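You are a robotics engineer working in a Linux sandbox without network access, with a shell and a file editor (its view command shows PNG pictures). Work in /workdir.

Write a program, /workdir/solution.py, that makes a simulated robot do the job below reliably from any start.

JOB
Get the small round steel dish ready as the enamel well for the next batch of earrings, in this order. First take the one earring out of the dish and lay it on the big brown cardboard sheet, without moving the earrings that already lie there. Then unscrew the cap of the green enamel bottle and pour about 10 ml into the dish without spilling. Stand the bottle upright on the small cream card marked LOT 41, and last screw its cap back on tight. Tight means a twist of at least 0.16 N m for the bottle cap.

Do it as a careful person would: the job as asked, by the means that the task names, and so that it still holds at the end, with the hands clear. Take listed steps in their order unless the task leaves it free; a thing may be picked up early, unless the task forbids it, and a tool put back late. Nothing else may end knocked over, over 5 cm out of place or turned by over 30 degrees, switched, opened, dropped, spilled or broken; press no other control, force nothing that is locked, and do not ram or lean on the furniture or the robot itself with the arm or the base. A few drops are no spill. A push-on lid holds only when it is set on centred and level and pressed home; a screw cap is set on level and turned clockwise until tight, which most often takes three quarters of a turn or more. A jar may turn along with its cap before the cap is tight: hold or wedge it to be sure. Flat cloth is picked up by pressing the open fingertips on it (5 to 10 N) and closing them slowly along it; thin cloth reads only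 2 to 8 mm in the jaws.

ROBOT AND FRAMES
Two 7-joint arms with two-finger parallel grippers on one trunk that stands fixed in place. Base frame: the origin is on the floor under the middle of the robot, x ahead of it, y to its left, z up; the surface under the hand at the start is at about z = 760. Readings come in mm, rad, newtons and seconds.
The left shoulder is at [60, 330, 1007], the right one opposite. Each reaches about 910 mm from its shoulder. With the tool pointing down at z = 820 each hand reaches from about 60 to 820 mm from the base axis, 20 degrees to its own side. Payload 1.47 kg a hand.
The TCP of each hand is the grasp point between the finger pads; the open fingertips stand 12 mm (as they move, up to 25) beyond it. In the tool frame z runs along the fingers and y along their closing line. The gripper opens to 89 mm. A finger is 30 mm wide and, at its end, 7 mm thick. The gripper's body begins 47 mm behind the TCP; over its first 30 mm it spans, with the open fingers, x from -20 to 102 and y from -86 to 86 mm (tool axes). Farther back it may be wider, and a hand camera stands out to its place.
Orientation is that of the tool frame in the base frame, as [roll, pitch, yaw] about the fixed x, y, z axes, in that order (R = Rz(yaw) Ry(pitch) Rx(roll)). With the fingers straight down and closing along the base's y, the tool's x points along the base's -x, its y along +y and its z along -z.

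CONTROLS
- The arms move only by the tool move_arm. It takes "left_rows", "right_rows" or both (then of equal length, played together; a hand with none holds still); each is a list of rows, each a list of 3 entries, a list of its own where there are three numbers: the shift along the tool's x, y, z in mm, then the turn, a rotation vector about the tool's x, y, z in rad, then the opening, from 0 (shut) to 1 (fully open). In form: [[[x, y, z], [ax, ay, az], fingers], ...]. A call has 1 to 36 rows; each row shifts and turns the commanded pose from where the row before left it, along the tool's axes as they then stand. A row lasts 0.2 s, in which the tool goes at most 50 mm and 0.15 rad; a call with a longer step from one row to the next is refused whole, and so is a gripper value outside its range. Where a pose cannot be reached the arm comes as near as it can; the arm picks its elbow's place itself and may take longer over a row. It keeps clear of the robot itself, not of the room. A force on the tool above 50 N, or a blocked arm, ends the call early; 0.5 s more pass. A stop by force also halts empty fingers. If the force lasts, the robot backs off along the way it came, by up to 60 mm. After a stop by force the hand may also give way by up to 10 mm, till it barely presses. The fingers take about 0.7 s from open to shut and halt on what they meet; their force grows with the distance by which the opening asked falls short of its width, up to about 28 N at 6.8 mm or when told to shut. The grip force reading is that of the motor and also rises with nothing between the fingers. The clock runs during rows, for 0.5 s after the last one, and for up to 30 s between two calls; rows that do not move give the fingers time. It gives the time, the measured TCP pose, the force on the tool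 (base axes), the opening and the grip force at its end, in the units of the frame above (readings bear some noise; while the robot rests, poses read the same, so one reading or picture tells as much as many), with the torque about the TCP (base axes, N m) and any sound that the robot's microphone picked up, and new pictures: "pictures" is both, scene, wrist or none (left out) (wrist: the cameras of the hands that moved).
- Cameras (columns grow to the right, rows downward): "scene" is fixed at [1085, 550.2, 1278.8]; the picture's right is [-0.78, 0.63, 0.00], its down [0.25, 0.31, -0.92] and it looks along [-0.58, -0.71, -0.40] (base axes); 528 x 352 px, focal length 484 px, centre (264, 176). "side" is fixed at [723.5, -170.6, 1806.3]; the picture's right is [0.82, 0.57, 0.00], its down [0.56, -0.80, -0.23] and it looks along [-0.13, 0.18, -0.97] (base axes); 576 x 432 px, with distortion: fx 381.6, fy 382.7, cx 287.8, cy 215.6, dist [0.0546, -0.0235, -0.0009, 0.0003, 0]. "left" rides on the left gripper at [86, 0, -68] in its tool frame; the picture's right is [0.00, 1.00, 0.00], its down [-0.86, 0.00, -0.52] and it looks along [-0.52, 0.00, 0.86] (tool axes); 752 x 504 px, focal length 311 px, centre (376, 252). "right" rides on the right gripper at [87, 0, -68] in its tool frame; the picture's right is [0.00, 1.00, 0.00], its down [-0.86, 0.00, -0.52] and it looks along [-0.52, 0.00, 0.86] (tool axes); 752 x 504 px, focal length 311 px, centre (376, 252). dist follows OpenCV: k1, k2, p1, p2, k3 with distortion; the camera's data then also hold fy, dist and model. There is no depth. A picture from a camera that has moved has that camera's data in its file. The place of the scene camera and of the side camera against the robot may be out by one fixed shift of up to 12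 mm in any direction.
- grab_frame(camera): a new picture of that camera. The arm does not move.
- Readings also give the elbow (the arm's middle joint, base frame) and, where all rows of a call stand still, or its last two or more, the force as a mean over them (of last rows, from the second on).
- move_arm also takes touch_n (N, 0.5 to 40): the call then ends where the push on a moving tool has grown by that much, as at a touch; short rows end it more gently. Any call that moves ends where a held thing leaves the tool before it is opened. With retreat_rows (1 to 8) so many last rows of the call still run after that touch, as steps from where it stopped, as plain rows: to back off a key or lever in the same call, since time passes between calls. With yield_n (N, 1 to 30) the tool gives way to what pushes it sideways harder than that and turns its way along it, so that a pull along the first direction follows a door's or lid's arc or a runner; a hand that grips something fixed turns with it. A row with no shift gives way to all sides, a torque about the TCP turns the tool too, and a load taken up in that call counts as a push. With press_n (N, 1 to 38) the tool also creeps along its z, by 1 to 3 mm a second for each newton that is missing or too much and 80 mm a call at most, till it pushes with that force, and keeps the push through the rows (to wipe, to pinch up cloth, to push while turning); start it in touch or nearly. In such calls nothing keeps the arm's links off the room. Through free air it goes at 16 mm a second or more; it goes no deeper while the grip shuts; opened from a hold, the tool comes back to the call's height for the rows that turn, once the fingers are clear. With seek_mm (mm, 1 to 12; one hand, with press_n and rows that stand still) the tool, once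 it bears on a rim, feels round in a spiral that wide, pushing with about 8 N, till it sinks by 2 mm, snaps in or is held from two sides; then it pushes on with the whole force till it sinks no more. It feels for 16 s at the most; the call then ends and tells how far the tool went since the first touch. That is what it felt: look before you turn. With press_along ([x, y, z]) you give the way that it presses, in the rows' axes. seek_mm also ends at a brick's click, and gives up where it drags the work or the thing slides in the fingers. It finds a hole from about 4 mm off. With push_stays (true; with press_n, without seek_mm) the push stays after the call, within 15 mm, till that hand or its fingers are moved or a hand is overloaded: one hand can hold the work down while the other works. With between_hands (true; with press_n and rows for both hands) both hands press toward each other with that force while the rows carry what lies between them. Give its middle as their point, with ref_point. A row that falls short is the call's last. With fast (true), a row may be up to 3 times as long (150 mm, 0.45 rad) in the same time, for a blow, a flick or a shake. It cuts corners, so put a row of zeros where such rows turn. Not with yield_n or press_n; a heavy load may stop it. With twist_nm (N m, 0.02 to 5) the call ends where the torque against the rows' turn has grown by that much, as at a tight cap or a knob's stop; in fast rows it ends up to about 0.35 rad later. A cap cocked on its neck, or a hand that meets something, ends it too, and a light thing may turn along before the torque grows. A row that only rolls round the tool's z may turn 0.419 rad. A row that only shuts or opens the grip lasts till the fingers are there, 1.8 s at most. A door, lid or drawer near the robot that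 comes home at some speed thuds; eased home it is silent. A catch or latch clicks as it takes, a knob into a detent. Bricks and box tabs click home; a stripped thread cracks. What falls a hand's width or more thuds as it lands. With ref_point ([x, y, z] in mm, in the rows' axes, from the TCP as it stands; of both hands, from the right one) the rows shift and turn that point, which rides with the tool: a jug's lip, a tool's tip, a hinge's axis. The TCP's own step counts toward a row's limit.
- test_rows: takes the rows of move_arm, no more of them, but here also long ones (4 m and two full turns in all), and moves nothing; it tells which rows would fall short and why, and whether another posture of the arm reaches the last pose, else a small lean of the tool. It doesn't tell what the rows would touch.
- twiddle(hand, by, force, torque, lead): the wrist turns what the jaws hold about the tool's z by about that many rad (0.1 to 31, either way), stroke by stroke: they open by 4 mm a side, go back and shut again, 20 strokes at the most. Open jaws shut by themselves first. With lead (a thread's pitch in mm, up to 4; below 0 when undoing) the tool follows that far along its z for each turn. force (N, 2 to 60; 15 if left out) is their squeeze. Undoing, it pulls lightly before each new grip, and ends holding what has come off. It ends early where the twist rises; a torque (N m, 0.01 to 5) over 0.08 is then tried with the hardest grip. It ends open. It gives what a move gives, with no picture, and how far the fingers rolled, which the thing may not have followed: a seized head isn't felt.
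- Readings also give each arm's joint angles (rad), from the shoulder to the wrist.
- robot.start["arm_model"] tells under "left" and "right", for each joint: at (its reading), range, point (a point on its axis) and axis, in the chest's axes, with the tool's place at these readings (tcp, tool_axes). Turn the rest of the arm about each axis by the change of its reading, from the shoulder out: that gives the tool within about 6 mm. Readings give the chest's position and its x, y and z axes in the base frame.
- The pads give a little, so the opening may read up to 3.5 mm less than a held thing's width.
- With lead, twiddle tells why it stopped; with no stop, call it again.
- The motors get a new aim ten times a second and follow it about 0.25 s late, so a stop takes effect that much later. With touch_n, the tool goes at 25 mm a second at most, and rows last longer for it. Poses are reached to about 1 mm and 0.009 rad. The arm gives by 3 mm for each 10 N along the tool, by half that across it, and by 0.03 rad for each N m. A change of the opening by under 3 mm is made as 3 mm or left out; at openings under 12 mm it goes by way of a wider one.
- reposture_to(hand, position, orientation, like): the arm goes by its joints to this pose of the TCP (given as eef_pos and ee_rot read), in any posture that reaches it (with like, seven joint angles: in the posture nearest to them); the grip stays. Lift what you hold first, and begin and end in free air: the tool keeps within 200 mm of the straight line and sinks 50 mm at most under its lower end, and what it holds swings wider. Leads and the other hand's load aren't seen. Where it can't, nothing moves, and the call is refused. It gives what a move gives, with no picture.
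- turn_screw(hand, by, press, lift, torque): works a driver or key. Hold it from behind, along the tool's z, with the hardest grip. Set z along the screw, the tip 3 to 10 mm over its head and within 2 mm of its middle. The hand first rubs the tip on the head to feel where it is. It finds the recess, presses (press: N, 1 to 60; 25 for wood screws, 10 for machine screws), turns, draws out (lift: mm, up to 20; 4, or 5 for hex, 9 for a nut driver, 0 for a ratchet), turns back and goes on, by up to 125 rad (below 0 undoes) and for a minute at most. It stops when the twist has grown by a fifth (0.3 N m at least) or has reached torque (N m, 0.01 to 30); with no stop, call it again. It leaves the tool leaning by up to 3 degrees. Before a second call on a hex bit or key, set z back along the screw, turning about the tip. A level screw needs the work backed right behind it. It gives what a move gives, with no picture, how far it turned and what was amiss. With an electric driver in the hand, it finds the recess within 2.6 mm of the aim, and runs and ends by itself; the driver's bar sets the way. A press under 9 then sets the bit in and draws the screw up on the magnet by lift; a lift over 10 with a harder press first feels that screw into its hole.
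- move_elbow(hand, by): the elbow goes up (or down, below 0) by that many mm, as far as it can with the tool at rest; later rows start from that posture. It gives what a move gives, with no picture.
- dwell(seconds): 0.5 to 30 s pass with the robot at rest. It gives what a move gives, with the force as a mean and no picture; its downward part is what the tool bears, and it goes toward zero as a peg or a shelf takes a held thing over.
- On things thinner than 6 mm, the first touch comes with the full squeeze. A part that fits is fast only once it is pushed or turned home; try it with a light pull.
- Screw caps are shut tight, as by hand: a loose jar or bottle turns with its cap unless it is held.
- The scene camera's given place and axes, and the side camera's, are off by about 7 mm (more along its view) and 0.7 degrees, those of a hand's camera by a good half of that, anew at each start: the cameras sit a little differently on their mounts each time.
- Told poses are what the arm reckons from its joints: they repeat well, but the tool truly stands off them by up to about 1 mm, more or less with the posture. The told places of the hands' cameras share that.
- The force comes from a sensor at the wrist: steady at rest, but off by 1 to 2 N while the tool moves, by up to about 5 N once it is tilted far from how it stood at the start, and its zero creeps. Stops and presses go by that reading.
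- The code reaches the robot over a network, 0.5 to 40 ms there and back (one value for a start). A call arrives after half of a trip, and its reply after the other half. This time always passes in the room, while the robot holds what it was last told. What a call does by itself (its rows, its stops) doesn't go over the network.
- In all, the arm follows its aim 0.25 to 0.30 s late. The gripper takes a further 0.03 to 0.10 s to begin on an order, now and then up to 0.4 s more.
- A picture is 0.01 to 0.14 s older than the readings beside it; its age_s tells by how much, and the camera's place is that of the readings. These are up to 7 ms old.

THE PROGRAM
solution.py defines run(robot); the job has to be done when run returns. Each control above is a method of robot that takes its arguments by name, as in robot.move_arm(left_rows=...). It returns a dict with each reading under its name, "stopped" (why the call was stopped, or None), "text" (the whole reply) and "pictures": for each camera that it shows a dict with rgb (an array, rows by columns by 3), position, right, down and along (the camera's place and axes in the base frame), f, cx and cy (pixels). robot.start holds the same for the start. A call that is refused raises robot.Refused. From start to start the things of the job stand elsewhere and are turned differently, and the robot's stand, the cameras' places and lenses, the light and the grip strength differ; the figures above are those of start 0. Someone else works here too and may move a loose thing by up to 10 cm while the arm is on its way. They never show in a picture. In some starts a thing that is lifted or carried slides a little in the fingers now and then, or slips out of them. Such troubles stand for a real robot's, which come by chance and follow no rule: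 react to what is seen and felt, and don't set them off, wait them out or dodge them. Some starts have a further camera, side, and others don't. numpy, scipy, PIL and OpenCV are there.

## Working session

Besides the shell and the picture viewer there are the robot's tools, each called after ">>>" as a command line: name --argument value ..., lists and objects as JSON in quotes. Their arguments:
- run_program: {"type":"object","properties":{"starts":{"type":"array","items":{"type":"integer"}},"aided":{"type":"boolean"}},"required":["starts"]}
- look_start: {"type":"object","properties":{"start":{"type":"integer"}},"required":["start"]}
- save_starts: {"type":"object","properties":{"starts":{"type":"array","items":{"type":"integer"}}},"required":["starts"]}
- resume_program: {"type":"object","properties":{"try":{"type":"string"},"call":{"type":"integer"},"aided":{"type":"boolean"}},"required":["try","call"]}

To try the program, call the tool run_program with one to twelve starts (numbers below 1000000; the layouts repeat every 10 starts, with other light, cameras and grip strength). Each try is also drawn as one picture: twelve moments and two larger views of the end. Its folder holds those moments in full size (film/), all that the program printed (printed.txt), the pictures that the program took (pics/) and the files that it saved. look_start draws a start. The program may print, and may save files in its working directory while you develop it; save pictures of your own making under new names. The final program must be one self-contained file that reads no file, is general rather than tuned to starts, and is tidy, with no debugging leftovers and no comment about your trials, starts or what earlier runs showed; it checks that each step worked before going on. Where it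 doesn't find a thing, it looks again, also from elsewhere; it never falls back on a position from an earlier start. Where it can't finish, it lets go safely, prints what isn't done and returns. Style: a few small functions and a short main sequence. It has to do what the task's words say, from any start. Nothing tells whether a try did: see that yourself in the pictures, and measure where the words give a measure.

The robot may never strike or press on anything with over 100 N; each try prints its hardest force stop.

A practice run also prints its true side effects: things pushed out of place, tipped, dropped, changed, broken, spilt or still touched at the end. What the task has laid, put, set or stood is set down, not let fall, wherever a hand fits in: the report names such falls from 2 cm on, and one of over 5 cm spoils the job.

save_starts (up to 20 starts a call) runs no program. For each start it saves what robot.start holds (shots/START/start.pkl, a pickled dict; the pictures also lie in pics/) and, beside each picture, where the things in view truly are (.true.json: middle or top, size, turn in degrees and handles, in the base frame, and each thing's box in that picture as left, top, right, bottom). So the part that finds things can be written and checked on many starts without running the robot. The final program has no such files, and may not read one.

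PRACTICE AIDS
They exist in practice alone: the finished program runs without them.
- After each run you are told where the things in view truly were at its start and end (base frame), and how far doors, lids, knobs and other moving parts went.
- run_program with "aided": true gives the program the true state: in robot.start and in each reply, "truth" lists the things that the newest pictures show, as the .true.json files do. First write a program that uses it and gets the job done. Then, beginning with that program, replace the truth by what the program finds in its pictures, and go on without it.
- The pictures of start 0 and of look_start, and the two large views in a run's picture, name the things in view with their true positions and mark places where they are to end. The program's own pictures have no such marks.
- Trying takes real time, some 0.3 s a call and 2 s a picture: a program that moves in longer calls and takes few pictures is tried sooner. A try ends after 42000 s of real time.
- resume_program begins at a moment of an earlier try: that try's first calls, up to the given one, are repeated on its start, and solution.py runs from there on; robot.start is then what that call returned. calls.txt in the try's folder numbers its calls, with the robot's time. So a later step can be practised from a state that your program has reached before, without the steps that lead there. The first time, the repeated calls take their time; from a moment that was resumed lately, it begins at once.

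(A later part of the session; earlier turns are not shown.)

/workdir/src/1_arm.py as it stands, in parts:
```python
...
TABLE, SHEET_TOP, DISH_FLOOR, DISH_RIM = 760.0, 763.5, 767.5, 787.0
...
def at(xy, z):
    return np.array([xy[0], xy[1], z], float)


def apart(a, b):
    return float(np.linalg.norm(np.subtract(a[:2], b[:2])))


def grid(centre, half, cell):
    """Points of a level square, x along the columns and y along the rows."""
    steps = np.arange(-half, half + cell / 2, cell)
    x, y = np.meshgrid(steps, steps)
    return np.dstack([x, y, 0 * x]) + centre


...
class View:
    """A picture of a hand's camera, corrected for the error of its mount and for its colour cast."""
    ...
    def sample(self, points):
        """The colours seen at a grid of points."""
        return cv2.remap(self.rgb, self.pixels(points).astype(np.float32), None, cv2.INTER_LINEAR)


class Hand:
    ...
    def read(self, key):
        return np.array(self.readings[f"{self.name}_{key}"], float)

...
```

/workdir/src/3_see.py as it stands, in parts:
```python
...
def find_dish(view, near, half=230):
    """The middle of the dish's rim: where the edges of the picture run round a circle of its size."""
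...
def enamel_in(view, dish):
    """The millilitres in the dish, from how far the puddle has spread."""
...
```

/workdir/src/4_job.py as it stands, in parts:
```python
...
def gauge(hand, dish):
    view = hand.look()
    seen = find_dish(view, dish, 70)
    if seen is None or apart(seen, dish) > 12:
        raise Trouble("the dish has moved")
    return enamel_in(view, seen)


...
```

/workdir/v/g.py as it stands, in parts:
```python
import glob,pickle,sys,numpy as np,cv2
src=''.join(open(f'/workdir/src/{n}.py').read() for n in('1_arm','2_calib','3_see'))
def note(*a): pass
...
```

>>> run_program --starts '[29,32,61,25,27]' --aided true

```text
start 29: the program ran to its end; ended at 324 s after 239 calls; force stops 2, the hardest at 50 N; side effects: none; picture: runs/037_start29/film.png
truly, at the start (base frame, mm): green earring middle [590.0, -11.0, 769.0], turned 90.0 degrees; cardboard sheet middle [758.0, -134.0, 762.0], turned 90.0 degrees; green enamel bottle middle [677.0, 252.0, 806.0], turned 153.0 degrees; steel dish middle [590.0, -10.0, 774.0], turned 90.0 degrees; lot card middle [511.0, 104.0, 760.0], turned 76.0 degrees; bottle cap middle [515.0, 380.0, 852.0], turned 90.0 degrees; bottle cap middle [570.0, 325.0, 852.0], turned 90.0 degrees; black enamel bottle middle [515.0, 380.0, 808.0], turned 90.0 degrees; yellow enamel bottle middle [570.0, 325.0, 808.0], turned 90.0 degrees; bottle cap middle [575.0, 435.0, 852.0], turned 90.0 degrees; bottle cap middle [677.0, 252.0, 848.0], turned 152.0 degrees; spray button middle [685.0, 136.0, 861.0], slid to -0.0 (shut 0.0, open 5.0); bottle cap middle [510.0, 500.0, 864.0], turned -90.0 degrees; white enamel bottle middle [575.0, 435.0, 808.0], turned 90.0 degrees; thinner spray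 bottle middle [685.0, 136.0, 805.0], turned 30.0 degrees; hardener bottle middle [510.0, 500.0, 814.0], turned -90.0 degrees
truly, at the end (base frame, mm): cardboard sheet middle [759.0, -133.0, 762.0], turned 90.0 degrees; green enamel bottle middle [511.0, 104.0, 807.0], turned 154.0 degrees; steel dish middle [596.0, -7.0, 774.0], turned 89.0 degrees; lot card middle [511.0, 104.0, 760.0], turned 77.0 degrees; bottle cap middle [511.0, 104.0, 852.0], turned 94.0 degrees; spray button middle [685.0, 136.0, 861.0], slid to -0.0 (shut 0.0, open 5.0); thinner spray bottle middle [685.0, 136.0, 805.0], turned 30.0 degrees; bottle cap middle [570.0, 325.0, 852.0], turned 90.0 degrees; red earring middle [713.0, 25.0, 772.0], turned -55.0 degrees; red earring middle [712.0, 16.0, 768.0], turned -22.0 degrees; red earring middle [715.0, 24.0, 769.0], turned -87.0 degrees; red earring middle [712.0, 27.0, 762.0], turned 94.0 degrees; red earring middle [717.0, 38.0, 765.0], turned 136.0 degrees; red earring middle [716.0, 23.0, 764.0], turned -7.0 degrees; red earring middle [726.0, 32.0, 770.0], turned -125.0 degrees; bottle cap middle [515.0, 380.0, 852.0], turned 90.0 degrees
truly, parts that move: spray button slides from 0 (shut) to 5 (open) mm: -0 at the start, -0 to -0 on the way, -0 at the end
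Not done: screw the cap on tight (the cap does not sink onto the neck).

start 32: the program ran to its end; ended at 306 s after 250 calls; force stops 0; side effects: none; picture: runs/037_start32/film.png
truly, at the start (base frame, mm): cardboard sheet middle [758.0, -183.0, 762.0], turned 90.0 degrees; green enamel bottle middle [802.0, 65.0, 806.0], turned -55.0 degrees; steel dish middle [590.0, -60.0, 774.0], turned 90.0 degrees; lot card middle [483.0, -7.0, 760.0], turned 8.0 degrees; bottle cap middle [515.0, 330.0, 852.0], turned 90.0 degrees; bottle cap middle [570.0, 275.0, 852.0], turned 90.0 degrees; black enamel bottle middle [515.0, 330.0, 808.0], turned 90.0 degrees; yellow enamel bottle middle [570.0, 275.0, 808.0], turned 90.0 degrees; bottle cap middle [575.0, 385.0, 852.0], turned 90.0 degrees; bottle cap middle [510.0, 450.0, 864.0], turned -90.0 degrees; cigarette butt middle [575.0, -440.0, 767.0], turned -20.0 degrees; spray button middle [685.0, 87.0, 861.0], slid to -0.0 (shut 0.0, open 5.0); lump of char middle [602.0, -445.0, 767.0], turned 90.0 degrees; white enamel bottle middle [575.0, 385.0, 808.0], turned 90.0 degrees
truly, at the end (base frame, mm): green earring middle [705.0, -103.0, 765.0], turned 116.0 degrees; cardboard sheet middle [758.0, -183.0, 762.0], turned 90.0 degrees; green enamel bottle middle [482.0, -9.0, 807.0], turned -55.0 degrees; steel dish middle [597.0, -44.0, 774.0], turned 90.0 degrees; lot card middle [483.0, -7.0, 760.0], turned 8.0 degrees; bottle cap middle [381.0, 171.0, 767.0], turned -112.0 degrees; bottle cap middle [515.0, 330.0, 852.0], turned 90.0 degrees; bottle cap middle [570.0, 275.0, 852.0], turned 90.0 degrees; black enamel bottle middle [515.0, 330.0, 808.0], turned 90.0 degrees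; yellow enamel bottle middle [570.0, 275.0, 808.0], turned 90.0 degrees; spray button middle [685.0, 87.0, 861.0], slid to -0.0 (shut 0.0, open 5.0); bottle cap middle [575.0, 385.0, 852.0], turned 90.0 degrees; red earring middle [713.0, -24.0, 772.0], turned -55.0 degrees; thinner spray bottle middle [685.0, 87.0, 805.0], turned 30.0 degrees; red earring middle [712.0, -33.0, 768.0], turned -22.0 degrees; red earring middle [713.0, -34.0, 762.0], turned -101.0 degrees
truly, parts that move: spray button slides from 0 (shut) to 5 (open) mm: -0 at the start, -0 to -0 on the way, -0 at the end
Not done: screw the cap on tight (the cap does not sink onto the neck).

start 61: the program ran to its end; ended at 356 s after 330 calls; force stops 0; side effects: none; picture: runs/037_start61/film.png
truly, at the start (base frame, mm): green earring middle [640.0, -60.0, 769.0], turned 90.0 degrees; cardboard sheet middle [808.0, -183.0, 762.0], turned 90.0 degrees; green enamel bottle middle [718.0, 210.0, 806.0], turned 7.0 degrees; steel dish middle [640.0, -60.0, 774.0], turned 90.0 degrees; lot card middle [532.0, 69.0, 760.0], turned -114.0 degrees; bottle cap middle [565.0, 330.0, 852.0], turned 90.0 degrees; bottle cap middle [620.0, 275.0, 852.0], turned 90.0 degrees; black enamel bottle middle [565.0, 330.0, 808.0], turned 90.0 degrees; yellow enamel bottle middle [620.0, 275.0, 808.0], turned 90.0 degrees; bottle cap middle [560.0, 450.0, 864.0], turned -90.0 degrees; bottle cap middle [625.0, 385.0, 852.0], turned 90.0 degrees; bottle cap middle [718.0, 210.0, 848.0], turned 7.0 degrees; white enamel bottle middle [625.0, 385.0, 808.0], turned 90.0 degrees; hardener bottle middle [560.0, 450.0, 814.0], turned -90.0 degrees; spray button middle [735.0, 87.0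, 861.0], slid to -0.0 (shut 0.0, open 5.0); thinner spray bottle middle [735.0, 87.0, 805.0], turned 30.0 degrees
truly, at the end (base frame, mm): green earring middle [753.0, -108.0, 765.0], turned 120.0 degrees; cardboard sheet middle [808.0, -183.0, 762.0], turned 90.0 degrees; green enamel bottle middle [531.0, 70.0, 807.0], turned 5.0 degrees; steel dish middle [642.0, -55.0, 774.0], turned 90.0 degrees; lot card middle [532.0, 69.0, 760.0], turned -114.0 degrees; bottle cap middle [382.0, 168.0, 767.0], turned -89.0 degrees; spray button middle [735.0, 87.0, 861.0], slid to -0.0 (shut 0.0, open 5.0); bottle cap middle [565.0, 330.0, 852.0], turned 90.0 degrees; thinner spray bottle middle [735.0, 87.0, 805.0], turned 30.0 degrees; bottle cap middle [620.0, 275.0, 852.0], turned 90.0 degrees; black enamel bottle middle [565.0, 330.0, 808.0], turned 90.0 degrees; yellow enamel bottle middle [620.0, 275.0, 808.0], turned 90.0 degrees; red earring middle [763.0, -24.0, 772.0], turned -55.0 degrees; red earring middle [767.0, -12.0, 765.0], turned 136.0 degrees; red earring middle [762.0, -23.0, 762.0], turned 94.0 degrees; red earring middle [762.0, -33.0, 768.0], turned -22.0 degrees
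truly, parts that move: spray button slides from 0 (shut) to 5 (open) mm: -0 at the start, -0 to -0 on the way, -0 at the end
Not done: screw the cap on tight (the cap does not sink onto the neck).

start 25: the program ran to its end; ended at 244 s after 219 calls; force stops 0; side effects: none; picture: runs/037_start25/film.png
truly, at the start (base frame, mm): green earring middle [590.0, -110.0, 769.0], turned 90.0 degrees; cardboard sheet middle [758.0, -233.0, 762.0], turned 90.0 degrees; green enamel bottle middle [887.0, 88.0, 806.0], turned 13.0 degrees; steel dish middle [590.0, -110.0, 774.0], turned 90.0 degrees; lot card middle [471.0, 8.0, 760.0], turned -178.0 degrees; bottle cap middle [515.0, 280.0, 852.0], turned 90.0 degrees; bottle cap middle [570.0, 225.0, 852.0], turned 90.0 degrees; black enamel bottle middle [515.0, 280.0, 808.0], turned 90.0 degrees; yellow enamel bottle middle [570.0, 225.0, 808.0], turned 90.0 degrees; bottle cap middle [575.0, 335.0, 852.0], turned 90.0 degrees; bottle cap middle [510.0, 400.0, 864.0], turned -90.0 degrees; white enamel bottle middle [575.0, 335.0, 808.0], turned 90.0 degrees; spray button middle [685.0, 37.0, 861.0], slid to -0.0 (shut 0.0, open 5.0); hardener bottle middle [510.0, 400.0, 814.0], turned -90.0 degrees; thinner spray bottle middle [685.0, 37.0, 805.0], turned 30.0 degrees; mixing cup middle [685.0, 270.0, 786.0], turned 90.0 degrees
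truly, at the end (base frame, mm): green earring middle [705.0, -158.0, 765.0], turned 111.0 degrees; cardboard sheet middle [758.0, -233.0, 762.0], turned 90.0 degrees; green enamel bottle middle [470.0, 9.0, 807.0], turned 7.0 degrees; steel dish middle [591.0, -109.0, 774.0], turned 90.0 degrees; lot card middle [471.0, 8.0, 760.0], turned -178.0 degrees; bottle cap middle [470.0, 9.0, 849.0], turned 131.0 degrees; bottle cap middle [515.0, 280.0, 852.0], turned 90.0 degrees; black enamel bottle middle [515.0, 280.0, 808.0], turned 90.0 degrees; bottle cap middle [575.0, 335.0, 852.0], turned 90.0 degrees; bottle cap middle [570.0, 225.0, 852.0], turned 90.0 degrees; white enamel bottle middle [575.0, 335.0, 808.0], turned 90.0 degrees; yellow enamel bottle middle [570.0, 225.0, 808.0], turned 90.0 degrees; spray button middle [685.0, 37.0, 861.0], slid to -0.0 (shut 0.0, open 5.0); wooden stirrer middle [515.0, 497.0, 828.0], turned 90.0 degrees; red earring middle [713.0, -74.0, 772.0], turned -55.0 degrees; red earring middle [712.0, -83.0, 768.0], turned -22.0 degrees
truly, parts that move: spray button slides from 0 (shut) to 5 (open) mm: -0 at the start, -0 to -0 on the way, -0 at the end; blanks drawer slides from 0 (shut) to 85 (open) mm: -0 at the start, -0 to -0 on the way, -0 at the end; yellow drawer slides from 0 (shut) to 85 (open) mm: 0 at the start, 0 to 0 on the way, 0 at the end
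Done.

start 27: the program ran to its end; ended at 251 s after 219 calls; force stops 0; side effects: none; picture: runs/037_start27/film.png
truly, at the start (base frame, mm): cardboard sheet middle [808.0, -184.0, 762.0], turned 90.0 degrees; green enamel bottle middle [542.0, 141.0, 806.0], turned -92.0 degrees; steel dish middle [640.0, -60.0, 774.0], turned 90.0 degrees; lot card middle [542.0, 58.0, 760.0], turned -104.0 degrees; bottle cap middle [565.0, 330.0, 852.0], turned 90.0 degrees; bottle cap middle [542.0, 141.0, 848.0], turned -92.0 degrees; bottle cap middle [620.0, 275.0, 852.0], turned 90.0 degrees; black enamel bottle middle [565.0, 330.0, 808.0], turned 90.0 degrees; bottle cap middle [560.0, 450.0, 864.0], turned -90.0 degrees; bottle cap middle [625.0, 385.0, 852.0], turned 90.0 degrees; yellow enamel bottle middle [620.0, 275.0, 808.0], turned 90.0 degrees; hardener bottle middle [560.0, 450.0, 814.0], turned -90.0 degrees; white enamel bottle middle [625.0, 385.0, 808.0], turned 90.0 degrees; spray button middle [735.0, 86.0, 861.0], slid to -0.0 (shut 0.0, open 5.0); wooden stirrer middle [565.0, 547.0, 828.0], turned 90.0 degrees; stick tin middle [565.0, 530.0, 795.0], turned 90.0 degrees
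truly, at the end (base frame, mm): green earring middle [753.0, -110.0, 765.0], turned 117.0 degrees; cardboard sheet middle [808.0, -183.0, 762.0], turned 90.0 degrees; green enamel bottle middle [542.0, 57.0, 807.0], turned -88.0 degrees; steel dish middle [642.0, -58.0, 774.0], turned 90.0 degrees; lot card middle [542.0, 58.0, 760.0], turned -103.0 degrees; bottle cap middle [542.0, 57.0, 849.0], turned -49.0 degrees; bottle cap middle [565.0, 330.0, 852.0], turned 90.0 degrees; black enamel bottle middle [565.0, 330.0, 808.0], turned 90.0 degrees; bottle cap middle [560.0, 450.0, 864.0], turned -90.0 degrees; bottle cap middle [620.0, 275.0, 852.0], turned 90.0 degrees; spray button middle [735.0, 86.0, 861.0], slid to -0.0 (shut 0.0, open 5.0); red earring middle [763.0, -25.0, 772.0], turned -55.0 degrees; red earring middle [762.0, -34.0, 768.0], turned -22.0 degrees; red earring middle [763.0, -35.0, 762.0], turned -101.0 degrees; red earring middle [765.0, -26.0, 769.0], turned -87.0 degrees; red earring middle [762.0, -23.0, 762.0], turned 94.0 degrees
truly, parts that move: spray button slides from 0 (shut) to 5 (open) mm: -0 at the start, -0 to -0 on the way, -0 at the end
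Done.
```

```bash
cd /workdir; for s in 29 32 61 25 27; do echo == $s; grep -E "TROUBLE|SHORT|POURED|turned|touch [0-9]|seated|left the tool" runs/037_start$s/log.txt | cut -c1-130 | head -40; done
```

```text
== 29
  43.8 r pinch_earring/rise go [593.0, -10.0, 826.0, -8.0, 1.0] SHORT err [-0.9, -0.3, -5.1] 0.4 gap 0>0.0 F [-0.1, 0.0, 0.0] Mz 0
!! TROUBLE carry_earring the fingers missed the earring
POURED 10.235260267154025
   touch 118.01781951951216
   seated 118.01781951951216
!! TROUBLE seat_cap the cap does not sink onto the neck
   touch 126.59496160408685
   seated 118.09496160408685
!! TROUBLE seat_cap the cap does not sink onto the neck
   touch 126.51559802254928
   seated 118.01559802254928
!! TROUBLE seat_cap the cap does not sink onto the neck
   touch 126.8525454030655
   seated 118.3525454030655
!! TROUBLE seat_cap the cap does not sink onto the neck
   touch 118.09583996383151
   seated 118.19583996383153
!! TROUBLE seat_cap the cap does not sink onto the neck
!! TROUBLE let_go stopped in row 6 (left hand): the force on the tool passed its limit at 50 N (the readings are from after the st
  308.2 l let_go/set_down go [509.0, 107.0, 965.0, 478.0, 2.0] SHORT err [-2.2, 5.8, -18.9] 1.1 gap 0>26.5 F [6.6, 1.2, -27.0] Mz 
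  309.4 l let_go/set_down go [380.0, 170.0, 965.0, 478.0, 3.0] err [65.4, -32.2, 6.1] 0.8 gap 0>0.0 F [0.0, -0.3, 0.3] Mz -0.01 E 
!! TROUBLE let_go stopped in row 4 (left hand): the held thing left the tool; the commanded pose is now the measured one
== 32
  44.4 r pinch_earring/rise go [591.0, -62.0, 826.0, -4.0, 0.0] SHORT err [-2.1, 0.2, -5.0] 0.3 gap 0>0.0 F [0.6, 0.4, -0.3] Mz -0
!! TROUBLE carry_earring the fingers missed the earring
  44.9 r carry_earring/rise go [589.0, -62.0, 835.0, -4.0, -0.0] err [0.4, 0.4, -11.3] 0.0 gap 0>0.0 F [0.4, 0.4, 0.0] Mz -0.01 E 
!! TROUBLE carry_earring stopped in row 1 (right hand): the held thing left the tool; the commanded pose is now the measured one
  60.7 r pinch_earring/rise go [602.0, -55.0, 826.0, -8.0, 0.0] SHORT err [-1.2, 0.8, -4.2] 0.2 gap 0>6.1 F [0.5, 0.4, -0.4] Mz -0
!! TROUBLE pour_portion the dish has moved
POURED 11.760064255560058
   touch 125.24500730134844
   seated 116.84500730134835
!! TROUBLE seat_cap the cap does not sink onto the neck
   touch 125.24502167560195
   seated 116.94502167560199
!! TROUBLE seat_cap the cap does not sink onto the neck
   touch 125.26228530523929
   seated 116.76228530523929
!! TROUBLE seat_cap the cap does not sink onto the neck
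   touch 125.54500730134839
   seated 117.44500730134837
!! TROUBLE seat_cap the cap does not sink onto the neck
   touch 125.67896993914314
   seated 117.07896993914312
!! TROUBLE seat_cap the cap does not sink onto the neck
  291.3 l set_down/touch_down go [381.0, 170.0, 781.0, 478.0, 0.0] SHORT err [-0.2, 0.1, 56.0] 0.1 gap 0>26.4 F [-0.5, -0.5, 0.1] 
== 61
  44.0 r pinch_earring/rise go [642.0, -59.0, 826.0, -8.0, 1.0] SHORT err [-1.6, -0.8, -6.0] 0.7 gap 0>5.5 F [0.3, 0.1, 0.1] Mz 0.
POURED 6.5280952163650445
!! TROUBLE pour_portion only 7 ml are in the dish
POURED 11.440348618819527
  240.8 l seat_cap/come_over_neck go [532.0, 74.0, 930.0, 478.0, 0.0] err [-78.9, 50.0, -2.5] 25.5 gap 0>0.0 F [0.0, -0.6, 0.5] Mz
!! TROUBLE seat_cap stopped in row 4 (left hand): the held thing left the tool; the commanded pose is now the measured one
   touch 125.28215166765187
   seated 116.68215166765185
!! TROUBLE seat_cap the cap does not sink onto the neck
   touch 125.10055098859857
   seated 116.7005509885986
!! TROUBLE seat_cap the cap does not sink onto the neck
   touch 125.80037225150625
   seated 117.10037225150631
!! TROUBLE seat_cap the cap does not sink onto the neck
   touch 125.59101953416109
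   seated 116.99101953416107
!! TROUBLE seat_cap the cap does not sink onto the neck
  341.3 l set_down/touch_down go [380.0, 170.0, 780.0, 478.0, -1.0] SHORT err [-0.4, -0.4, 56.7] 0.3 gap 0>26.4 F [-0.3, 0.1, 0.6]
== 25
  41.2 r pinch_earring/rise go [592.0, -108.0, 826.0, -4.0, 0.0] SHORT err [-1.5, -0.1, -5.4] 0.5 gap 0>5.0 F [0.0, -0.2, -0.3] Mz
POURED 10.826814096868278
   touch 118.90835528366222
   seated 110.3083552836622
   turned 75.9751861754948 twist 0.02
   turned 152.23705709020658 twist -0.02
   turned 228.32563582308876 twist 0.02
   turned 264.30742993126364 twist 0.27
== 27
  43.5 r pinch_earring/rise go [641.0, -60.0, 826.0, -8.0, 0.0] SHORT err [-1.8, -0.3, -6.4] 0.5 gap 0>5.8 F [0.0, 0.3, 0.0] Mz -0
POURED 9.77701039633749
   touch 116.4263036305689
   seated 108.02630363056892
   turned 76.03197901619438 twist -0.05
   turned 152.12221511841966 twist -0.03
   turned 228.09728670216873 twist -0.04
   turned 263.9075605871178 twist 0.26
```

```bash
cd /workdir; for s in 32 25; do echo == $s; sed -n '/===== stand_on_card/,$p' runs/037_start$s/log.txt | grep -v "^    pic" | head -42 | sed 's/ E \[.*Q \[[^]]*\]//' | cut -c1-220; done
```

```text
== 32
===== stand_on_card
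  208.8 r stand_bottle/carry_bottle go [596.0, -127.0, 778.0, 80.0, 84.0] err [-0.3, 1.0, 0.3] 0.2 gap 0>31.7 F [0.3, 0.4, -0.5] Mz 0.06  
  210.5 r stand_bottle/carry_bottle go [482.0, -127.0, 778.0, 80.0, 84.0] err [-0.6, 0.1, 0.0] 0.4 gap 0>31.7 F [0.6, 0.1, -0.7] Mz 0.11  
  212.3 r stand_bottle/carry_bottle go [482.0, -9.0, 778.0, 80.0, 84.0] err [1.2, -0.9, 0.1] 0.3 gap 0>31.7 F [0.3, -0.1, -0.6] Mz 0.09  
  215.4 r stand_bottle/touch_down go [482.0, -18.0, 801.0, 80.0, 84.0] err [-0.2, -0.5, 12.5] 0.3 gap 0>31.7 F [0.2, -0.1, -0.1] Mz 0.09 {'touch_n': 2} STOP  the force on the tool changed by as much as was asked; the com
  216.6 r step_back/grip at [481.5, -18.8, 813.6] [80.0, 84.0] gap 70>69.6 F [0.3, -0.1, -0.3] Mz 0.09  
  217.6 r stand_bottle/step_back go [471.0, -78.0, 834.0, 80.0, 84.0] err [-0.4, 0.8, -0.2] 0.3 gap 70>69.6 F [0.4, -0.1, -0.5] Mz 0.1  
  219.1 r set_on_card/locate go [455.0, -159.0, 958.0, 80.0, 55.0] err [0.1, -1.1, 0.3] 0.4 gap 70>69.6 F [0.4, 0.3, -0.6] Mz 0.07  
     TRUE green enamel bottle (483.0, -7.0, 807.0, -55.0, 0)
      card [482.8  -7.6 760. ] [ 89. 129.] 160
  220.0 r step_back/grip at [456.6, -153.6, 848.4] [80.0, 55.0] gap 70>69.6 F [0.5, 0.2, -0.5] Mz 0.08  
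  220.9 r hold_bottle/step_back go [448.0, -202.0, 898.0, 80.0, 55.0] err [-0.1, 0.8, -0.8] 0.3 gap 70>69.6 F [0.6, 0.3, -0.7] Mz 0.11  
  221.9 r hold_bottle/locate go [456.0, -161.0, 970.0, 80.0, 65.0] err [0.6, -0.5, 0.2] 0.4 gap 70>69.6 F [0.8, 0.1, -0.6] Mz 0.13  
      green [582.9 -77.3 760. ] [0. 0. 1.] 0.07
      green [482.3  -6.7 760. ] [0. 0. 1.] 0.96
      green [364.4 233.9 760. ] [0. 0. 1.] 0.18
  223.6 r set_on_card/hold_bottle go [469.0, -81.0, 760.0, 80.0, 84.0] err [-0.2, 0.0, 0.6] 0.6 gap 70>69.6 F [0.5, 0.2, -1.0] Mz 0.1  
      green [482.4  -7.1 760. ] [0. 0. 1.] 0.98
      green [ 1855.9 26080.1   760. ] [0. 0. 1.] 0.0
      green [354.8 266.6 760. ] [0. 0. 1.] 0.21
  224.8 r set_on_card/hold_bottle go [477.0, -37.0, 760.0, 80.0, 84.0] err [-0.3, 0.1, -0.6] 0.2 gap 70>69.6 F [0.8, 0.0, -0.5] Mz 0.14  
      green [568.6 -97.6 760. ] [0. 0. 1.] -0.02
      green [482.6  -7.  760. ] [0. 0. 1.] 0.95
      green [352.6 254.5 760. ] [0. 0. 1.] 0.2
  226.3 r set_on_card/hold_bottle go [483.0, -7.0, 760.0, 80.0, 84.0] err [0.2, 0.8, 0.0] 0.3 gap 70>69.6 F [0.1, 0.1, -0.5] Mz 0.06  
  228.0 r take/grip at [480.8, -15.3, 811.0] [80.0, 84.0] gap 0>31.7 F [0.4, 0.3, -0.6] Mz 0.09  
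===== close_bottle
  229.6 l come_over_neck/rise go [380.0, 170.0, 925.0, 430.0, -0.0] err [-0.2, 0.3, -0.3] 0.1 gap 0>26.4 F [-0.6, -0.1, -0.5] Mz 0.0  
  231.5 l seat_cap/come_over_neck go [482.0, -7.0, 930.0, 478.0, 0.0] err [0.9, 0.2, 1.0] 0.3 gap 0>26.4 F [-0.5, 0.1, 0.0] Mz 0.0  
  232.7 l seat_cap/come_over_neck go [482.0, -7.0, 888.0, 478.0, -0.0] err [-0.8, 0.2, -0.6] 0.3 gap 0>26.4 F [-0.8, -0.1, 0.1] Mz 0.0  
  234.0 l seat_cap/touch_down go [482.0, -6.0, 861.0, 478.0, -0.0] err [0.3, -0.1, 23.8] 0.1 gap 0>26.4 F [-0.9, 0.0, 0.3] Mz 0.01 {'touch_n': 2} STOP  the force on the tool changed by as much as was asked; the commanded
   touch 125.24500730134844
  238.9 l close_bottle/seat_cap at [480.8, -8.4, 876.8] [478.0, 0.0] gap 0>26.4 F [-0.2, 0.2, 0.1] Mz 0.0 {'press_n': 4, 'seek_mm': 5} STOP  it sank and bears again, or is held from two sides; the commanded pos the left 
   seated 116.84500730134835
!! TROUBLE seat_cap the cap does not sink onto the neck
  240.1 l come_over_neck/rise go [481.0, -8.0, 925.0, 478.0, 0.0] err [-0.5, 0.0, 0.3] 0.2 gap 0>26.4 F [-0.6, 0.1, -0.5] Mz 0.01  
  240.9 l seat_cap/come_over_neck go [482.0, -7.0, 930.0, 478.0, 0.0] err [0.2, -0.1, -0.6] 0.2 gap 0>26.4 F [-0.8, -0.3, 0.0] Mz 0.0  
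  242.0 l seat_cap/come_over_neck go [482.0, -7.0, 888.0, 478.0, -0.0] err [0.3, 0.3, -0.2] 0.1 gap 0>26.4 F [-0.4, -0.5, 0.2] Mz 0.0  
  243.5 l seat_cap/touch_down go [482.0, -7.0, 862.0, 478.0, -0.0] err [-0.6, -1.3, 23.4] 0.1 gap 0>26.4 F [-0.6, -0.1, 0.4] Mz 0.01 {'touch_n': 2} STOP  the force on the tool changed by as much as was asked; the command
   touch 125.24502167560195
  248.3 l close_bottle/seat_cap at [480.6, -8.3, 877.0] [478.0, 0.0] gap 0>26.4 F [0.0, -0.3, 0.6] Mz 0.01 {'press_n': 4, 'seek_mm': 5} STOP  it sank and bears again, or is held from two sides; the commanded pos the left
   seated 116.94502167560199
== 25
===== stand_on_card
  183.8 r stand_bottle/carry_bottle go [589.0, -191.0, 778.0, 80.0, 84.0] err [0.8, -0.9, 0.0] 0.2 gap 0>32.0 F [0.1, -0.4, -0.8] Mz 0.02  
  185.5 r stand_bottle/carry_bottle go [470.0, -191.0, 778.0, 80.0, 84.0] err [-0.8, 0.5, 0.6] 0.3 gap 0>32.0 F [0.4, -0.4, -0.4] Mz 0.05  
  188.1 r stand_bottle/carry_bottle go [470.0, 9.0, 778.0, 80.0, 84.0] err [0.4, -0.3, -0.7] 0.3 gap 0>32.0 F [-0.1, -0.8, -0.4] Mz -0.02  
  191.2 r stand_bottle/touch_down go [468.0, 0.0, 800.0, 80.0, 84.0] err [-0.1, 0.4, 11.4] 0.2 gap 0>32.0 F [0.1, -0.3, 0.3] Mz 0.02 {'touch_n': 2} STOP  the force on the tool changed by as much as was asked; the command
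  192.3 r step_back/grip at [468.4, 0.7, 811.6] [80.0, 84.0] gap 70>69.8 F [0.3, -0.5, -0.1] Mz 0.05  
  193.3 r stand_bottle/step_back go [458.0, -58.0, 833.0, 80.0, 84.0] err [-0.3, -0.1, 0.5] 0.0 gap 70>69.8 F [0.2, -0.2, -0.4] Mz 0.02  
  195.0 r set_on_card/locate go [443.0, -141.0, 958.0, 80.0, 55.0] err [0.8, -0.4, -0.2] 0.2 gap 70>69.8 F [0.2, -0.4, -0.4] Mz 0.02  
     TRUE green enamel bottle (470.0, 8.0, 807.0, 10.0, 0)
      card [469.9   9.5 760. ] [ 90. 130.] 190
  195.8 r step_back/grip at [444.6, -134.7, 847.6] [80.0, 55.0] gap 70>69.8 F [0.1, -0.3, -0.2] Mz 0.01  
  197.5 r hold_bottle/step_back go [436.0, -183.0, 897.0, 80.0, 55.0] err [0.3, 0.3, 0.1] 0.1 gap 70>69.8 F [-0.1, -0.6, -0.1] Mz 0.0  
  198.7 r hold_bottle/locate go [443.0, -142.0, 970.0, 80.0, 65.0] err [0.1, 1.0, -0.3] 0.1 gap 70>69.8 F [0.2, -0.4, 0.2] Mz 0.04  
      green [ 616. -143.  760.] [0. 0. 1.] -0.07
      green [469.6  12.  760. ] [0. 0. 1.] 0.98
      green [356.1 254.8 760. ] [0. 0. 1.] 0.21
  200.3 r set_on_card/hold_bottle go [457.0, -62.0, 760.0, 80.0, 84.0] err [-0.1, -1.0, 0.0] 0.4 gap 70>69.8 F [0.1, -0.5, -0.2] Mz 0.02  
      green [470.2  10.3 760. ] [0. 0. 1.] 0.99
      green [ 574.1 -143.   760. ] [0. 0. 1.] 0.0
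      green [341.5 295.7 760. ] [0. 0. 1.] 0.24
  202.3 r set_on_card/hold_bottle go [465.0, -19.0, 760.0, 80.0, 84.0] err [-1.3, -1.0, -0.2] 0.4 gap 70>69.8 F [0.2, -0.5, -0.1] Mz 0.03  
      green [469.7  10.4 760. ] [0. 0. 1.] 0.96
      green [338.1 280.1 760. ] [0. 0. 1.] 0.22
  203.7 r set_on_card/hold_bottle go [470.0, 10.0, 760.0, 80.0, 84.0] err [-0.0, -0.1, 0.6] 0.3 gap 70>69.8 F [0.1, -0.4, -0.1] Mz 0.0  
  204.8 r take/grip at [467.8, 1.6, 811.5] [80.0, 84.0] gap 0>32.0 F [0.1, -0.5, -0.1] Mz 0.0  
===== close_bottle
  206.5 l come_over_neck/rise go [380.0, 169.0, 925.0, 430.0, -0.0] err [0.0, 0.5, 0.6] 0.0 gap 0>26.3 F [0.6, -0.6, 0.1] Mz 0.0  
  208.5 l seat_cap/come_over_neck go [470.0, 10.0, 930.0, 478.0, 0.0] err [-0.2, -1.1, -1.8] 0.2 gap 0>26.3 F [0.0, -0.2, 0.2] Mz 0.0  
  209.4 l seat_cap/come_over_neck go [470.0, 10.0, 888.0, 478.0, 0.0] err [0.1, 0.7, 0.8] 0.1 gap 0>26.3 F [0.8, -0.1, 0.5] Mz 0.01  
  211.8 l seat_cap/touch_down go [470.0, 11.0, 863.0, 478.0, 0.0] err [0.3, 0.1, 16.1] 0.0 gap 0>26.3 F [0.5, 0.0, 1.2] Mz 0.0 {'touch_n': 2} STOP  the force on the tool changed by as much as was asked; the commanded 
   touch 118.90835528366222
  216.7 l close_bottle/seat_cap at [469.6, 9.3, 870.8] [478.0, -0.0] gap 0>26.3 F [0.7, -0.6, 1.5] Mz 0.01 {'press_n': 4, 'seek_mm': 5} STOP  it sank and bears again, or is held from two sides; the commanded pos the left
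   seated 110.3083552836622
  217.4 l take/grip at [469.7, 9.3, 870.8] [478.0, -0.0] gap 0>26.3 F [0.6, -0.5, 0.9] Mz 0.01  
  219.6 l tighten/roll at [469.8, 9.7, 870.1] [402.0, 0.0] gap 0>26.3 F [0.1, -0.6, 0.6] Mz -0.01 {'press_n': 3, 'twist_nm': 0.25} 
   turned 75.9751861754948 twist 0.02
  220.5 l tighten/grip at [469.8, 9.8, 870.0] [402.0, 0.0] gap 36>36.4 F [-0.2, -0.2, 0.0] Mz -0.01  
  221.8 l tighten/roll at [470.2, 8.9, 870.3] [478.0, 0.0] gap 36>36.4 F [0.5, -0.3, 0.5] Mz 0.01  
  222.9 l take/grip at [470.1, 8.7, 870.2] [478.0, -0.0] gap 0>26.3 F [0.5, -0.1, 0.4] Mz 0.0  
  225.1 l tighten/roll at [469.9, 9.1, 868.9] [402.0, 0.0] gap 0>26.3 F [0.1, -0.5, 2.9] Mz 0.02 {'press_n': 3, 'twist_nm': 0.25} 
   turned 152.23705709020658 twist -0.02
  226.0 l tighten/grip at [470.1, 9.2, 868.0] [402.0, 0.0] gap 36>36.4 F [0.6, -0.5, 0.8] Mz -0.01  
```

```bash
cd /workdir; grep -h "seek_mm" runs/037_start{29,32,25}/log.txt | sed 's/.*seek_mm.: 5}//' | cut -c1-330 | awk '!s[$0]++' | head -20; grep -n "seek" runs/037_start29/calls.txt | cut -c1-300 | head -3; sed -n '/===== close_bottle/,$p' runs/037_start29/log.txt | grep -v "^    pic" | head -12 | sed 's/ E \[.*Q \[[^]]*\]//' | cut -c1-200
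```

```text
  the left tool went since the first touch: [2.5, -2.1, 0.0]
 STOP  it sank and bears again, or is held from two sides; the commanded pos the left tool went since the first touch: [-0.9, 2.9, -8.4]
  the left tool went since the first touch: [2.2, -2.4, -0.1]
 STOP  it sank and bears again, or is held from two sides; the commanded pos the left tool went since the first touch: [-1.2, 3.5, -8.5]
  the left tool went since the first touch: [1.7, -1.3, 0.0]
 STOP  it sank and bears again, or is held from two sides; the commanded pos the left tool went since the first touch: [-1.4, -1.6, -8.4]
 STOP  it sank and bears again, or is held from two sides; the commanded pos the left tool went since the first touch: [-1.5, -0.5, -8.3]
 STOP  it sank and bears again, or is held from two sides; the commanded pos the left tool went since the first touch: [-2.1, 0.3, -8.5]
 STOP  it sank and bears again, or is held from two sides; the commanded pos the left tool went since the first touch: [-1.2, 2.9, -8.4]
 STOP  it sank and bears again, or is held from two sides; the commanded pos the left tool went since the first touch: [-0.8, 1.1, -8.5]
 STOP  it sank and bears again, or is held from two sides; the commanded pos the left tool went since the first touch: [-0.4, -1.7, -8.5]
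===== close_bottle
  215.7 l come_over_neck/rise go [380.0, 170.0, 925.0, 430.0, 0.0] err [-0.3, 0.4, 0.2] 0.1 gap 0>26.5 F [-0.1, -0.2, -0.1] Mz -0.02  
  217.7 l seat_cap/come_over_neck go [513.0, 103.0, 930.0, 478.0, 0.0] err [0.4, 0.0, -0.3] 0.3 gap 0>26.5 F [0.1, -0.3, 0.3] Mz 0.01  
  218.9 l seat_cap/come_over_neck go [513.0, 103.0, 888.0, 478.0, -0.0] err [0.5, -0.1, -0.3] 0.2 gap 0>26.5 F [0.2, -0.1, 0.2] Mz 0.0  
  221.4 l seat_cap/touch_down go [514.0, 103.0, 862.0, 478.0, -0.0] err [-0.7, 0.1, 16.3] 0.1 gap 0>26.5 F [0.6, -0.6, 0.2] Mz 0.0 {'touch_n': 2} STOP  the force on the tool changed by as much as was 
   touch 118.01781951951216
  238.6 l close_bottle/seat_cap at [515.8, 100.7, 878.3] [477.0, 0.0] gap 0>26.5 F [-4.5, 2.7, 6.4] Mz -0.04 {'press_n': 4, 'seek_mm': 5}  the left tool went since the first touch: [2.5, -2.1, 0.0]
   seated 118.01781951951216
!! TROUBLE seat_cap the cap does not sink onto the neck
  239.8 l come_over_neck/rise go [516.0, 101.0, 925.0, 477.0, 0.0] err [0.9, -1.1, -2.0] 0.3 gap 0>26.5 F [0.4, -0.4, 0.0] Mz -0.02  
  240.6 l seat_cap/come_over_neck go [515.0, 101.0, 930.0, 478.0, 0.0] err [0.2, -0.1, 0.9] 0.5 gap 0>26.5 F [0.2, -0.1, 0.1] Mz -0.01  
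  241.8 l seat_cap/come_over_neck go [515.0, 101.0, 888.0, 478.0, -0.0] err [-0.3, -0.2, -0.7] 0.6 gap 0>26.5 F [0.2, 0.0, -0.1] Mz -0.01  
```

```bash
cd /workdir; grep -n "ANGLE\|POURED\|TROUBLE\|dish \[" runs/037_start32/log.txt | sed -n '8,200p' | grep -v "dish \[" | awk '{$1="";printf "%s;",$0}' | sed 's/ANGLE//g;s/ ml /:/g;s/  */ /g' | cut -c1-1500; echo; echo; grep  "ANGLE\|POURED\|TROUBLE" runs/037_start61/log.txt | awk '{printf "%s;",$0}' | sed 's/ANGLE//g;s/ ml /:/g;s/  */ /g' | cut -c1-2500; echo; for s in 29 25 27; do grep  "ANGLE\|POURED" runs/037_start$s/log.txt | awk '{printf "%s;",$0}' | sed 's/ANGLE//g;s/ ml /:/g;s/  */ /g' | cut -c1-2500; echo; done
```

```text
 TROUBLE pour_portion the dish has moved; 66:0.0; 68:0.0; 70:0.0; 72:0.0; 74:0.0; 76:0.0; 78:0.0; 80:0.0; 82:0.0; 84:0.0; 86:0.0; 88:0.0; 90:0.0; 92:0.2; 92:0.1; 94:1.0; 94:1.0; 95:2.1; 95:2.5; 95:3.2; 95:3.6; 95:4.1; 95:4.6; 95:4.8; 96:5.6; 96:5.8; 97:6.5; 97:6.8; 97:7.1; 97:7.6; 97:7.8; 98:8.3; 98:8.4; 99:8.6; 100:9.1; 100:9.5; 11.760064255560058; TROUBLE seat_cap the cap does not sink onto the neck; TROUBLE seat_cap the cap does not sink onto the neck; TROUBLE seat_cap the cap does not sink onto the neck; TROUBLE seat_cap the cap does not sink onto the neck; TROUBLE seat_cap the cap does not sink onto the neck;


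 66:0.0; 68:0.0; 70:0.0; 72:0.0; 74:0.0; 76:0.0; 78:0.0; 80:0.0; 82:0.0; 84:0.0; 86:0.3; 86:0.4; 88:0.7; 88:0.7; 89:0.6; 90:0.7; 91:0.6; 92:1.1; 92:0.5; 93:1.9; 93:2.3; 93:2.8; 93:3.3; 93:3.7; 93:4.1; 93:4.4; 93:4.7; 93:5.0; 93:5.1; 94:5.8; 94:6.1; 94:10.1;POURED 6.5280952163650445;!! TROUBLE pour_portion only 7:are in the dish; 65:3.4; 65:3.4; 66:3.5; 67:3.6; 68:3.7; 69:7.5; 69:7.5; 70:7.5; 71:7.6; 72:7.8; 73:7.6; 74:7.8; 75:7.9; 76:7.7; 77:7.9; 78:7.8; 79:7.9; 80:7.9; 81:8.0; 82:7.9; 83:7.9; 84:7.8; 85:7.9; 86:8.0; 87:7.9; 88:8.0; 89:7.9; 90:7.9; 91:7.9; 92:7.8; 93:7.8; 94:7.8; 95:7.8; 96:7.7; 97:7.7; 98:8.0; 98:7.9; 99:8.3; 99:8.5; 99:8.9; 99:8.9; 100:9.3; 100:9.3; 101:9.6;POURED 11.440348618819527;!! TROUBLE seat_cap stopped in row 4 (left hand): the held thing left the tool; the commanded pose is now the measured one;!! TROUBLE seat_cap the cap does not sink onto the neck;!! TROUBLE seat_cap the cap does not sink onto the neck;!! TROUBLE seat_cap the cap does not sink onto the neck;!! TROUBLE seat_cap the cap does not sink onto the neck;

 66:0.0; 68:0.0; 70:0.0; 72:0.0; 74:0.0; 76:0.0; 78:0.0; 80:0.0; 82:0.0; 84:0.0; 86:0.0; 88:0.0; 90:0.0; 92:0.0; 94:0.5; 94:1.1; 94:1.4; 94:1.7; 94:2.0; 94:2.4; 94:2.7; 94:3.2; 94:3.4; 94:3.5; 95:4.4; 95:4.6; 95:4.7; 96:5.3; 96:5.8; 96:5.8; 97:6.4; 97:6.8; 97:7.4; 97:7.7; 97:7.9; 97:8.2; 97:8.6; 97:8.9; 97:8.9; 98:9.7;POURED 10.235260267154025;

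 66:0.0; 68:0.0; 70:0.0; 72:0.0; 74:0.0; 76:0.0; 78:0.0; 80:0.0; 82:0.1; 84:0.2; 86:0.5; 86:0.6; 87:1.0; 87:1.0; 88:0.9; 89:1.0; 90:0.9; 91:0.9; 92:1.3; 92:0.7; 93:2.9; 93:3.6; 93:4.3; 93:4.9; 93:5.5; 93:6.0; 93:6.4; 93:6.8; 93:7.0; 93:7.3; 93:7.5; 93:8.0; 93:8.2; 94:8.8; 94:8.9; 95:9.1; 96:10.5;POURED 10.826814096868278;

 66:0.0; 68:0.0; 70:0.0; 72:0.0; 74:0.0; 76:0.0; 78:0.0; 80:0.0; 82:0.0; 84:0.0; 86:0.2; 88:0.3; 90:0.8; 90:0.7; 91:0.6; 92:1.6; 92:1.9; 92:2.2; 92:2.6; 92:2.8; 92:3.2; 92:3.5; 92:3.9; 92:4.1; 92:4.2; 93:4.6; 93:4.9; 93:5.2; 93:5.4; 93:5.7; 93:6.0; 93:6.2; 93:6.4; 94:6.9; 94:7.0; 95:7.5; 95:7.8; 95:8.1; 95:8.4; 95:8.5; 96:8.9; 96:9.0; 97:9.5;POURED 9.77701039633749;
```

```bash
cd /workdir; grep -n "pic .*gauge\|ANGLE\|POURED" runs/037_start61/log.txt | paste - - | awk '{print $3,$7,$9}' | tr '\n' ';' | cut -c1-900; echo; ls runs/037_start61/k*gauge* | sed -n '1p;$p'; ls runs/037_start32/k*gauge* | sed -n '1,3p;$p'; grep "TRUE green enamel" runs/037_start61/log.txt | sed -n '1,14p'
```

```text
24 25 ;66 pic pour_portion-gauge;68 pic pour_portion-gauge;70 pic pour_portion-gauge;72 pic pour_portion-gauge;74 pic pour_portion-gauge;76 pic pour_portion-gauge;78 pic pour_portion-gauge;80 pic pour_portion-gauge;82 pic pour_portion-gauge;84 pic pour_portion-gauge;86 pic pour_portion-gauge;86 pic pour_portion-gauge;88 pic pour_portion-gauge;88 pic pour_portion-gauge;89 pic pour_portion-gauge;90 pic pour_portion-gauge;91 pic pour_portion-gauge;92 pic pour_portion-gauge;92 pic pour_portion-gauge;93 pic pour_portion-gauge;93 pic pour_portion-gauge;93 pic pour_portion-gauge;93 pic pour_portion-gauge;93 pic pour_portion-gauge;93 pic pour_portion-gauge;93 pic pour_portion-gauge;93 pic pour_portion-gauge;93 pic pour_portion-gauge;93 pic pour_portion-gauge;94 pic pour_portion-gauge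;94 pic pour_portion-gauge;94 pic pour_portion-gauge;322:  ;60 65 3.4;61 65 3.4;62 66 3.5;63 67 3.6;64 68 3.7;65 6

runs/037_start61/k024_pour_portion-gauge.pkl
runs/037_start61/k104_pour_portion-gauge.pkl
runs/037_start32/k028_pour_portion-gauge.pkl
runs/037_start32/k029_pour_portion-gauge.pkl
runs/037_start32/k031_pour_portion-gauge.pkl
runs/037_start32/k068_pour_portion-gauge.pkl
     TRUE green enamel bottle (718.0, 210.0, 806.0, 7.0, 0)
     TRUE green enamel bottle (448.0, -143.0, 806.0, 7.0, 0)
     TRUE green enamel bottle (641.0, -167.0, 863.0, 13.0, 39)
     TRUE green enamel bottle (642.0, -97.0, 814.0, 8.0, 64)
     TRUE green enamel bottle (642.0, -96.0, 813.0, 7.0, 68)
     TRUE green enamel bottle (643.0, -97.0, 812.0, 5.0, 72)
     TRUE green enamel bottle (642.0, -98.0, 811.0, 5.0, 76)
     TRUE green enamel bottle (642.0, -97.0, 811.0, 3.0, 80)
     TRUE green enamel bottle (642.0, -98.0, 810.0, 2.0, 84)
     TRUE green enamel bottle (642.0, -97.0, 811.0, 1.0, 88)
     TRUE green enamel bottle (642.0, -96.0, 815.0, 0.0, 91)
     TRUE green enamel bottle (643.0, -95.0, 817.0, -1.0, 94)
     TRUE green enamel bottle (642.0, -96.0, 811.0, 6.0, 69)
     TRUE green enamel bottle (642.0, -170.0, 863.0, 12.0, 35)
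```

```bash
cd /workdir; cat > v/gm.py <<'E'
import glob,pickle,sys,numpy as np,cv2
src=''.join(open(f'/workdir/src/{n}.py').read() for n in('1_arm','2_calib','3_see'))
def note(*a): pass
exec(src)
tiles=[]
for a in sys.argv[2:]:
    run,ns=a.split(':')
    for n in ns.split(','):
        k=pickle.load(open(glob.glob(f'/workdir/runs/{run}/k{int(n):03d}*')[0],'rb'));v=View(k['pic'],k['mount'],k['tint'])
        t=[x for x in k['truth'] if x['name']=='steel dish'][0];d=find_dish(v,np.array(t['centre']),70)
        c=np.array(t['centre']) if d is None else d
        im=cv2.resize(v.sample(grid(at(c,DISH_FLOOR+3),45,0.35)).clip(0,255).astype(np.uint8),(250,250))[::-1].copy()
        cv2.putText(im,f"{run[-2:]}/{n} {enamel_in(v,c):.1f} {'NO' if d is None else round(apart(d,t['centre']),1)}",(2,14),0,0.5,(255,255,0),1);tiles.append(im)
C=int(sys.argv[1]);tiles+=[tiles[0]*0]*(-len(tiles)%C)
cv2.imwrite('/workdir/v/m.png',np.vstack([np.hstack(tiles[i:i+C]) for i in range(0,len(tiles),C)])[...,::-1])
E
python v/gm.py 6 037_start61:40,55,56,57,58,60,65,66,90,102,103,104 037_start32:28,29,60,66,67,68
```

```text
(no output)
```

View /workdir/v/m.png

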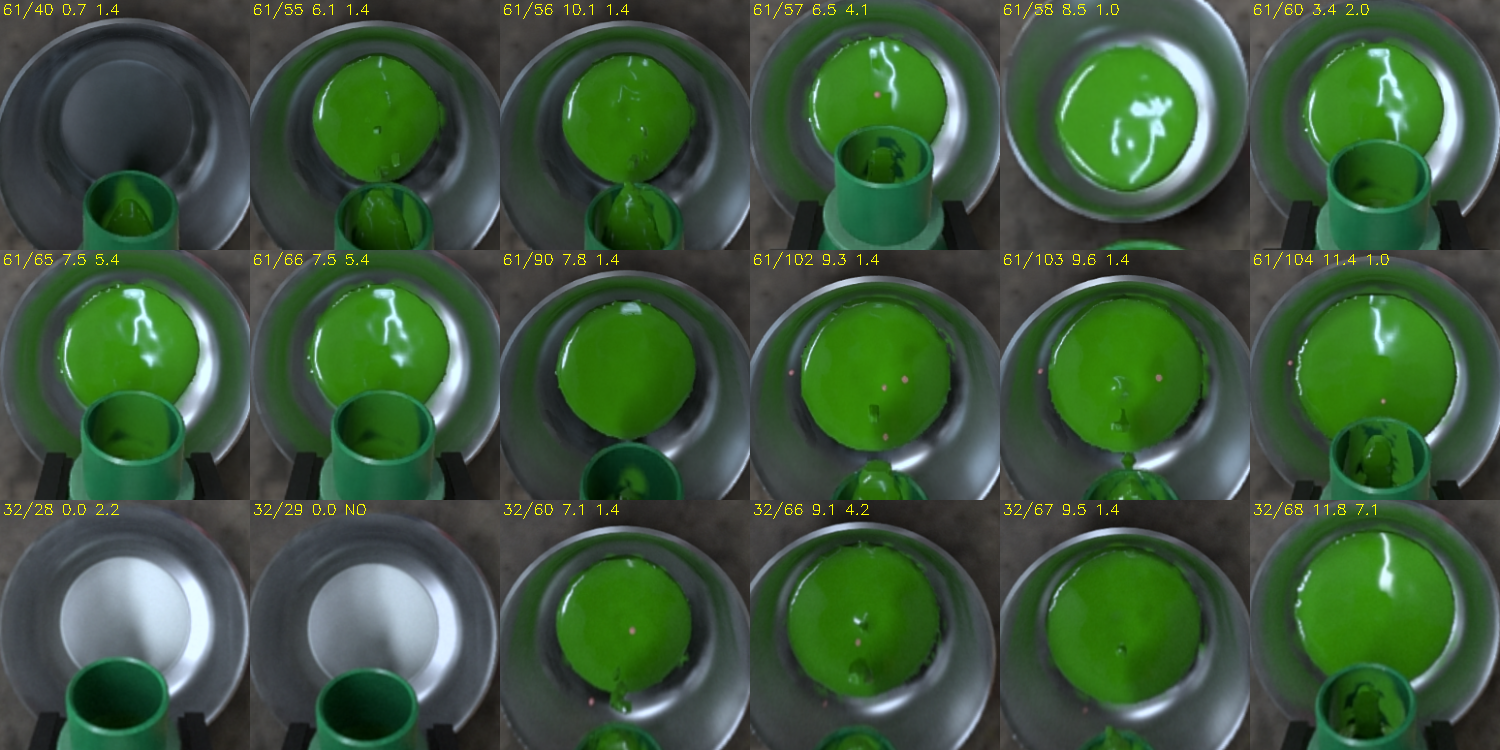

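```bash
cd /workdir; cat > v/gcache.py <<'E'
import glob,pickle,sys,numpy as np,cv2,os
src=''.join(open(f'/workdir/src/{n}.py').read() for n in('1_arm','2_calib','3_see'))
def note(*a): pass
exec(src)
D={}
for d in sorted(glob.glob('/workdir/runs/0*_start*')):
    fs=sorted(glob.glob(d+'/k*gauge*'))
    if len(fs)<10: continue
    L=[]
    for f in fs:
        k=pickle.load(open(f,'rb'));v=View(k['pic'],k['mount'],k['tint'])
        t=[x for x in k['truth'] or [] if x['name']=='steel dish']
        if t: c=np.array(t[0]['centre'])
        L.append((int(os.path.basename(f)[1:4]),v.sample(grid(at(c,DISH_FLOOR+3),38,0.5)),enamel_in(v,c),k['clock'],np.degrees(np.arccos(-k['axes'][2,2]))))
    D[d.split('/')[-1]]=L;print(d,len(L))
pickle.dump(D,open('/workdir/v/gauge.pkl','wb'))
E
python v/gcache.py; python - <<'E'
import pickle,numpy as np,cv2
D=pickle.load(open('/workdir/v/gauge.pkl','rb'))
rows=[]
for name,L in D.items():
    t=[]
    for n,im,ml,_,_ in (L[-2],L[-1]):
        r,g,b=np.moveaxis(im,-1,0)
        a=(g-b);c=(g-b)/(g+8)
        f=lambda x:cv2.applyColorMap((x.clip(0,1)*255).astype(np.uint8),cv2.COLORMAP_TURBO)
        t+= [im.clip(0,255).astype(np.uint8)[...,::-1],f(a/np.percentile(a,97)),f(c)]
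    rows.append(np.hstack(t)[::-1])
rows+=[rows[0]*0]*(len(rows)%2)
cv2.imwrite('/workdir/v/m.png',np.vstack([np.hstack(rows[i:i+2]) for i in range(0,len(rows),2)]))
E
```

```text
/workdir/runs/019_start21 40
/workdir/runs/019_start26 40
/workdir/runs/019_start34 40
/workdir/runs/028_start28 38
/workdir/runs/028_start29 37
/workdir/runs/028_start32 40
/workdir/runs/028_start59 60
/workdir/runs/037_start25 39
/workdir/runs/037_start27 45
/workdir/runs/037_start29 42
/workdir/runs/037_start32 40
/workdir/runs/037_start61 80
```

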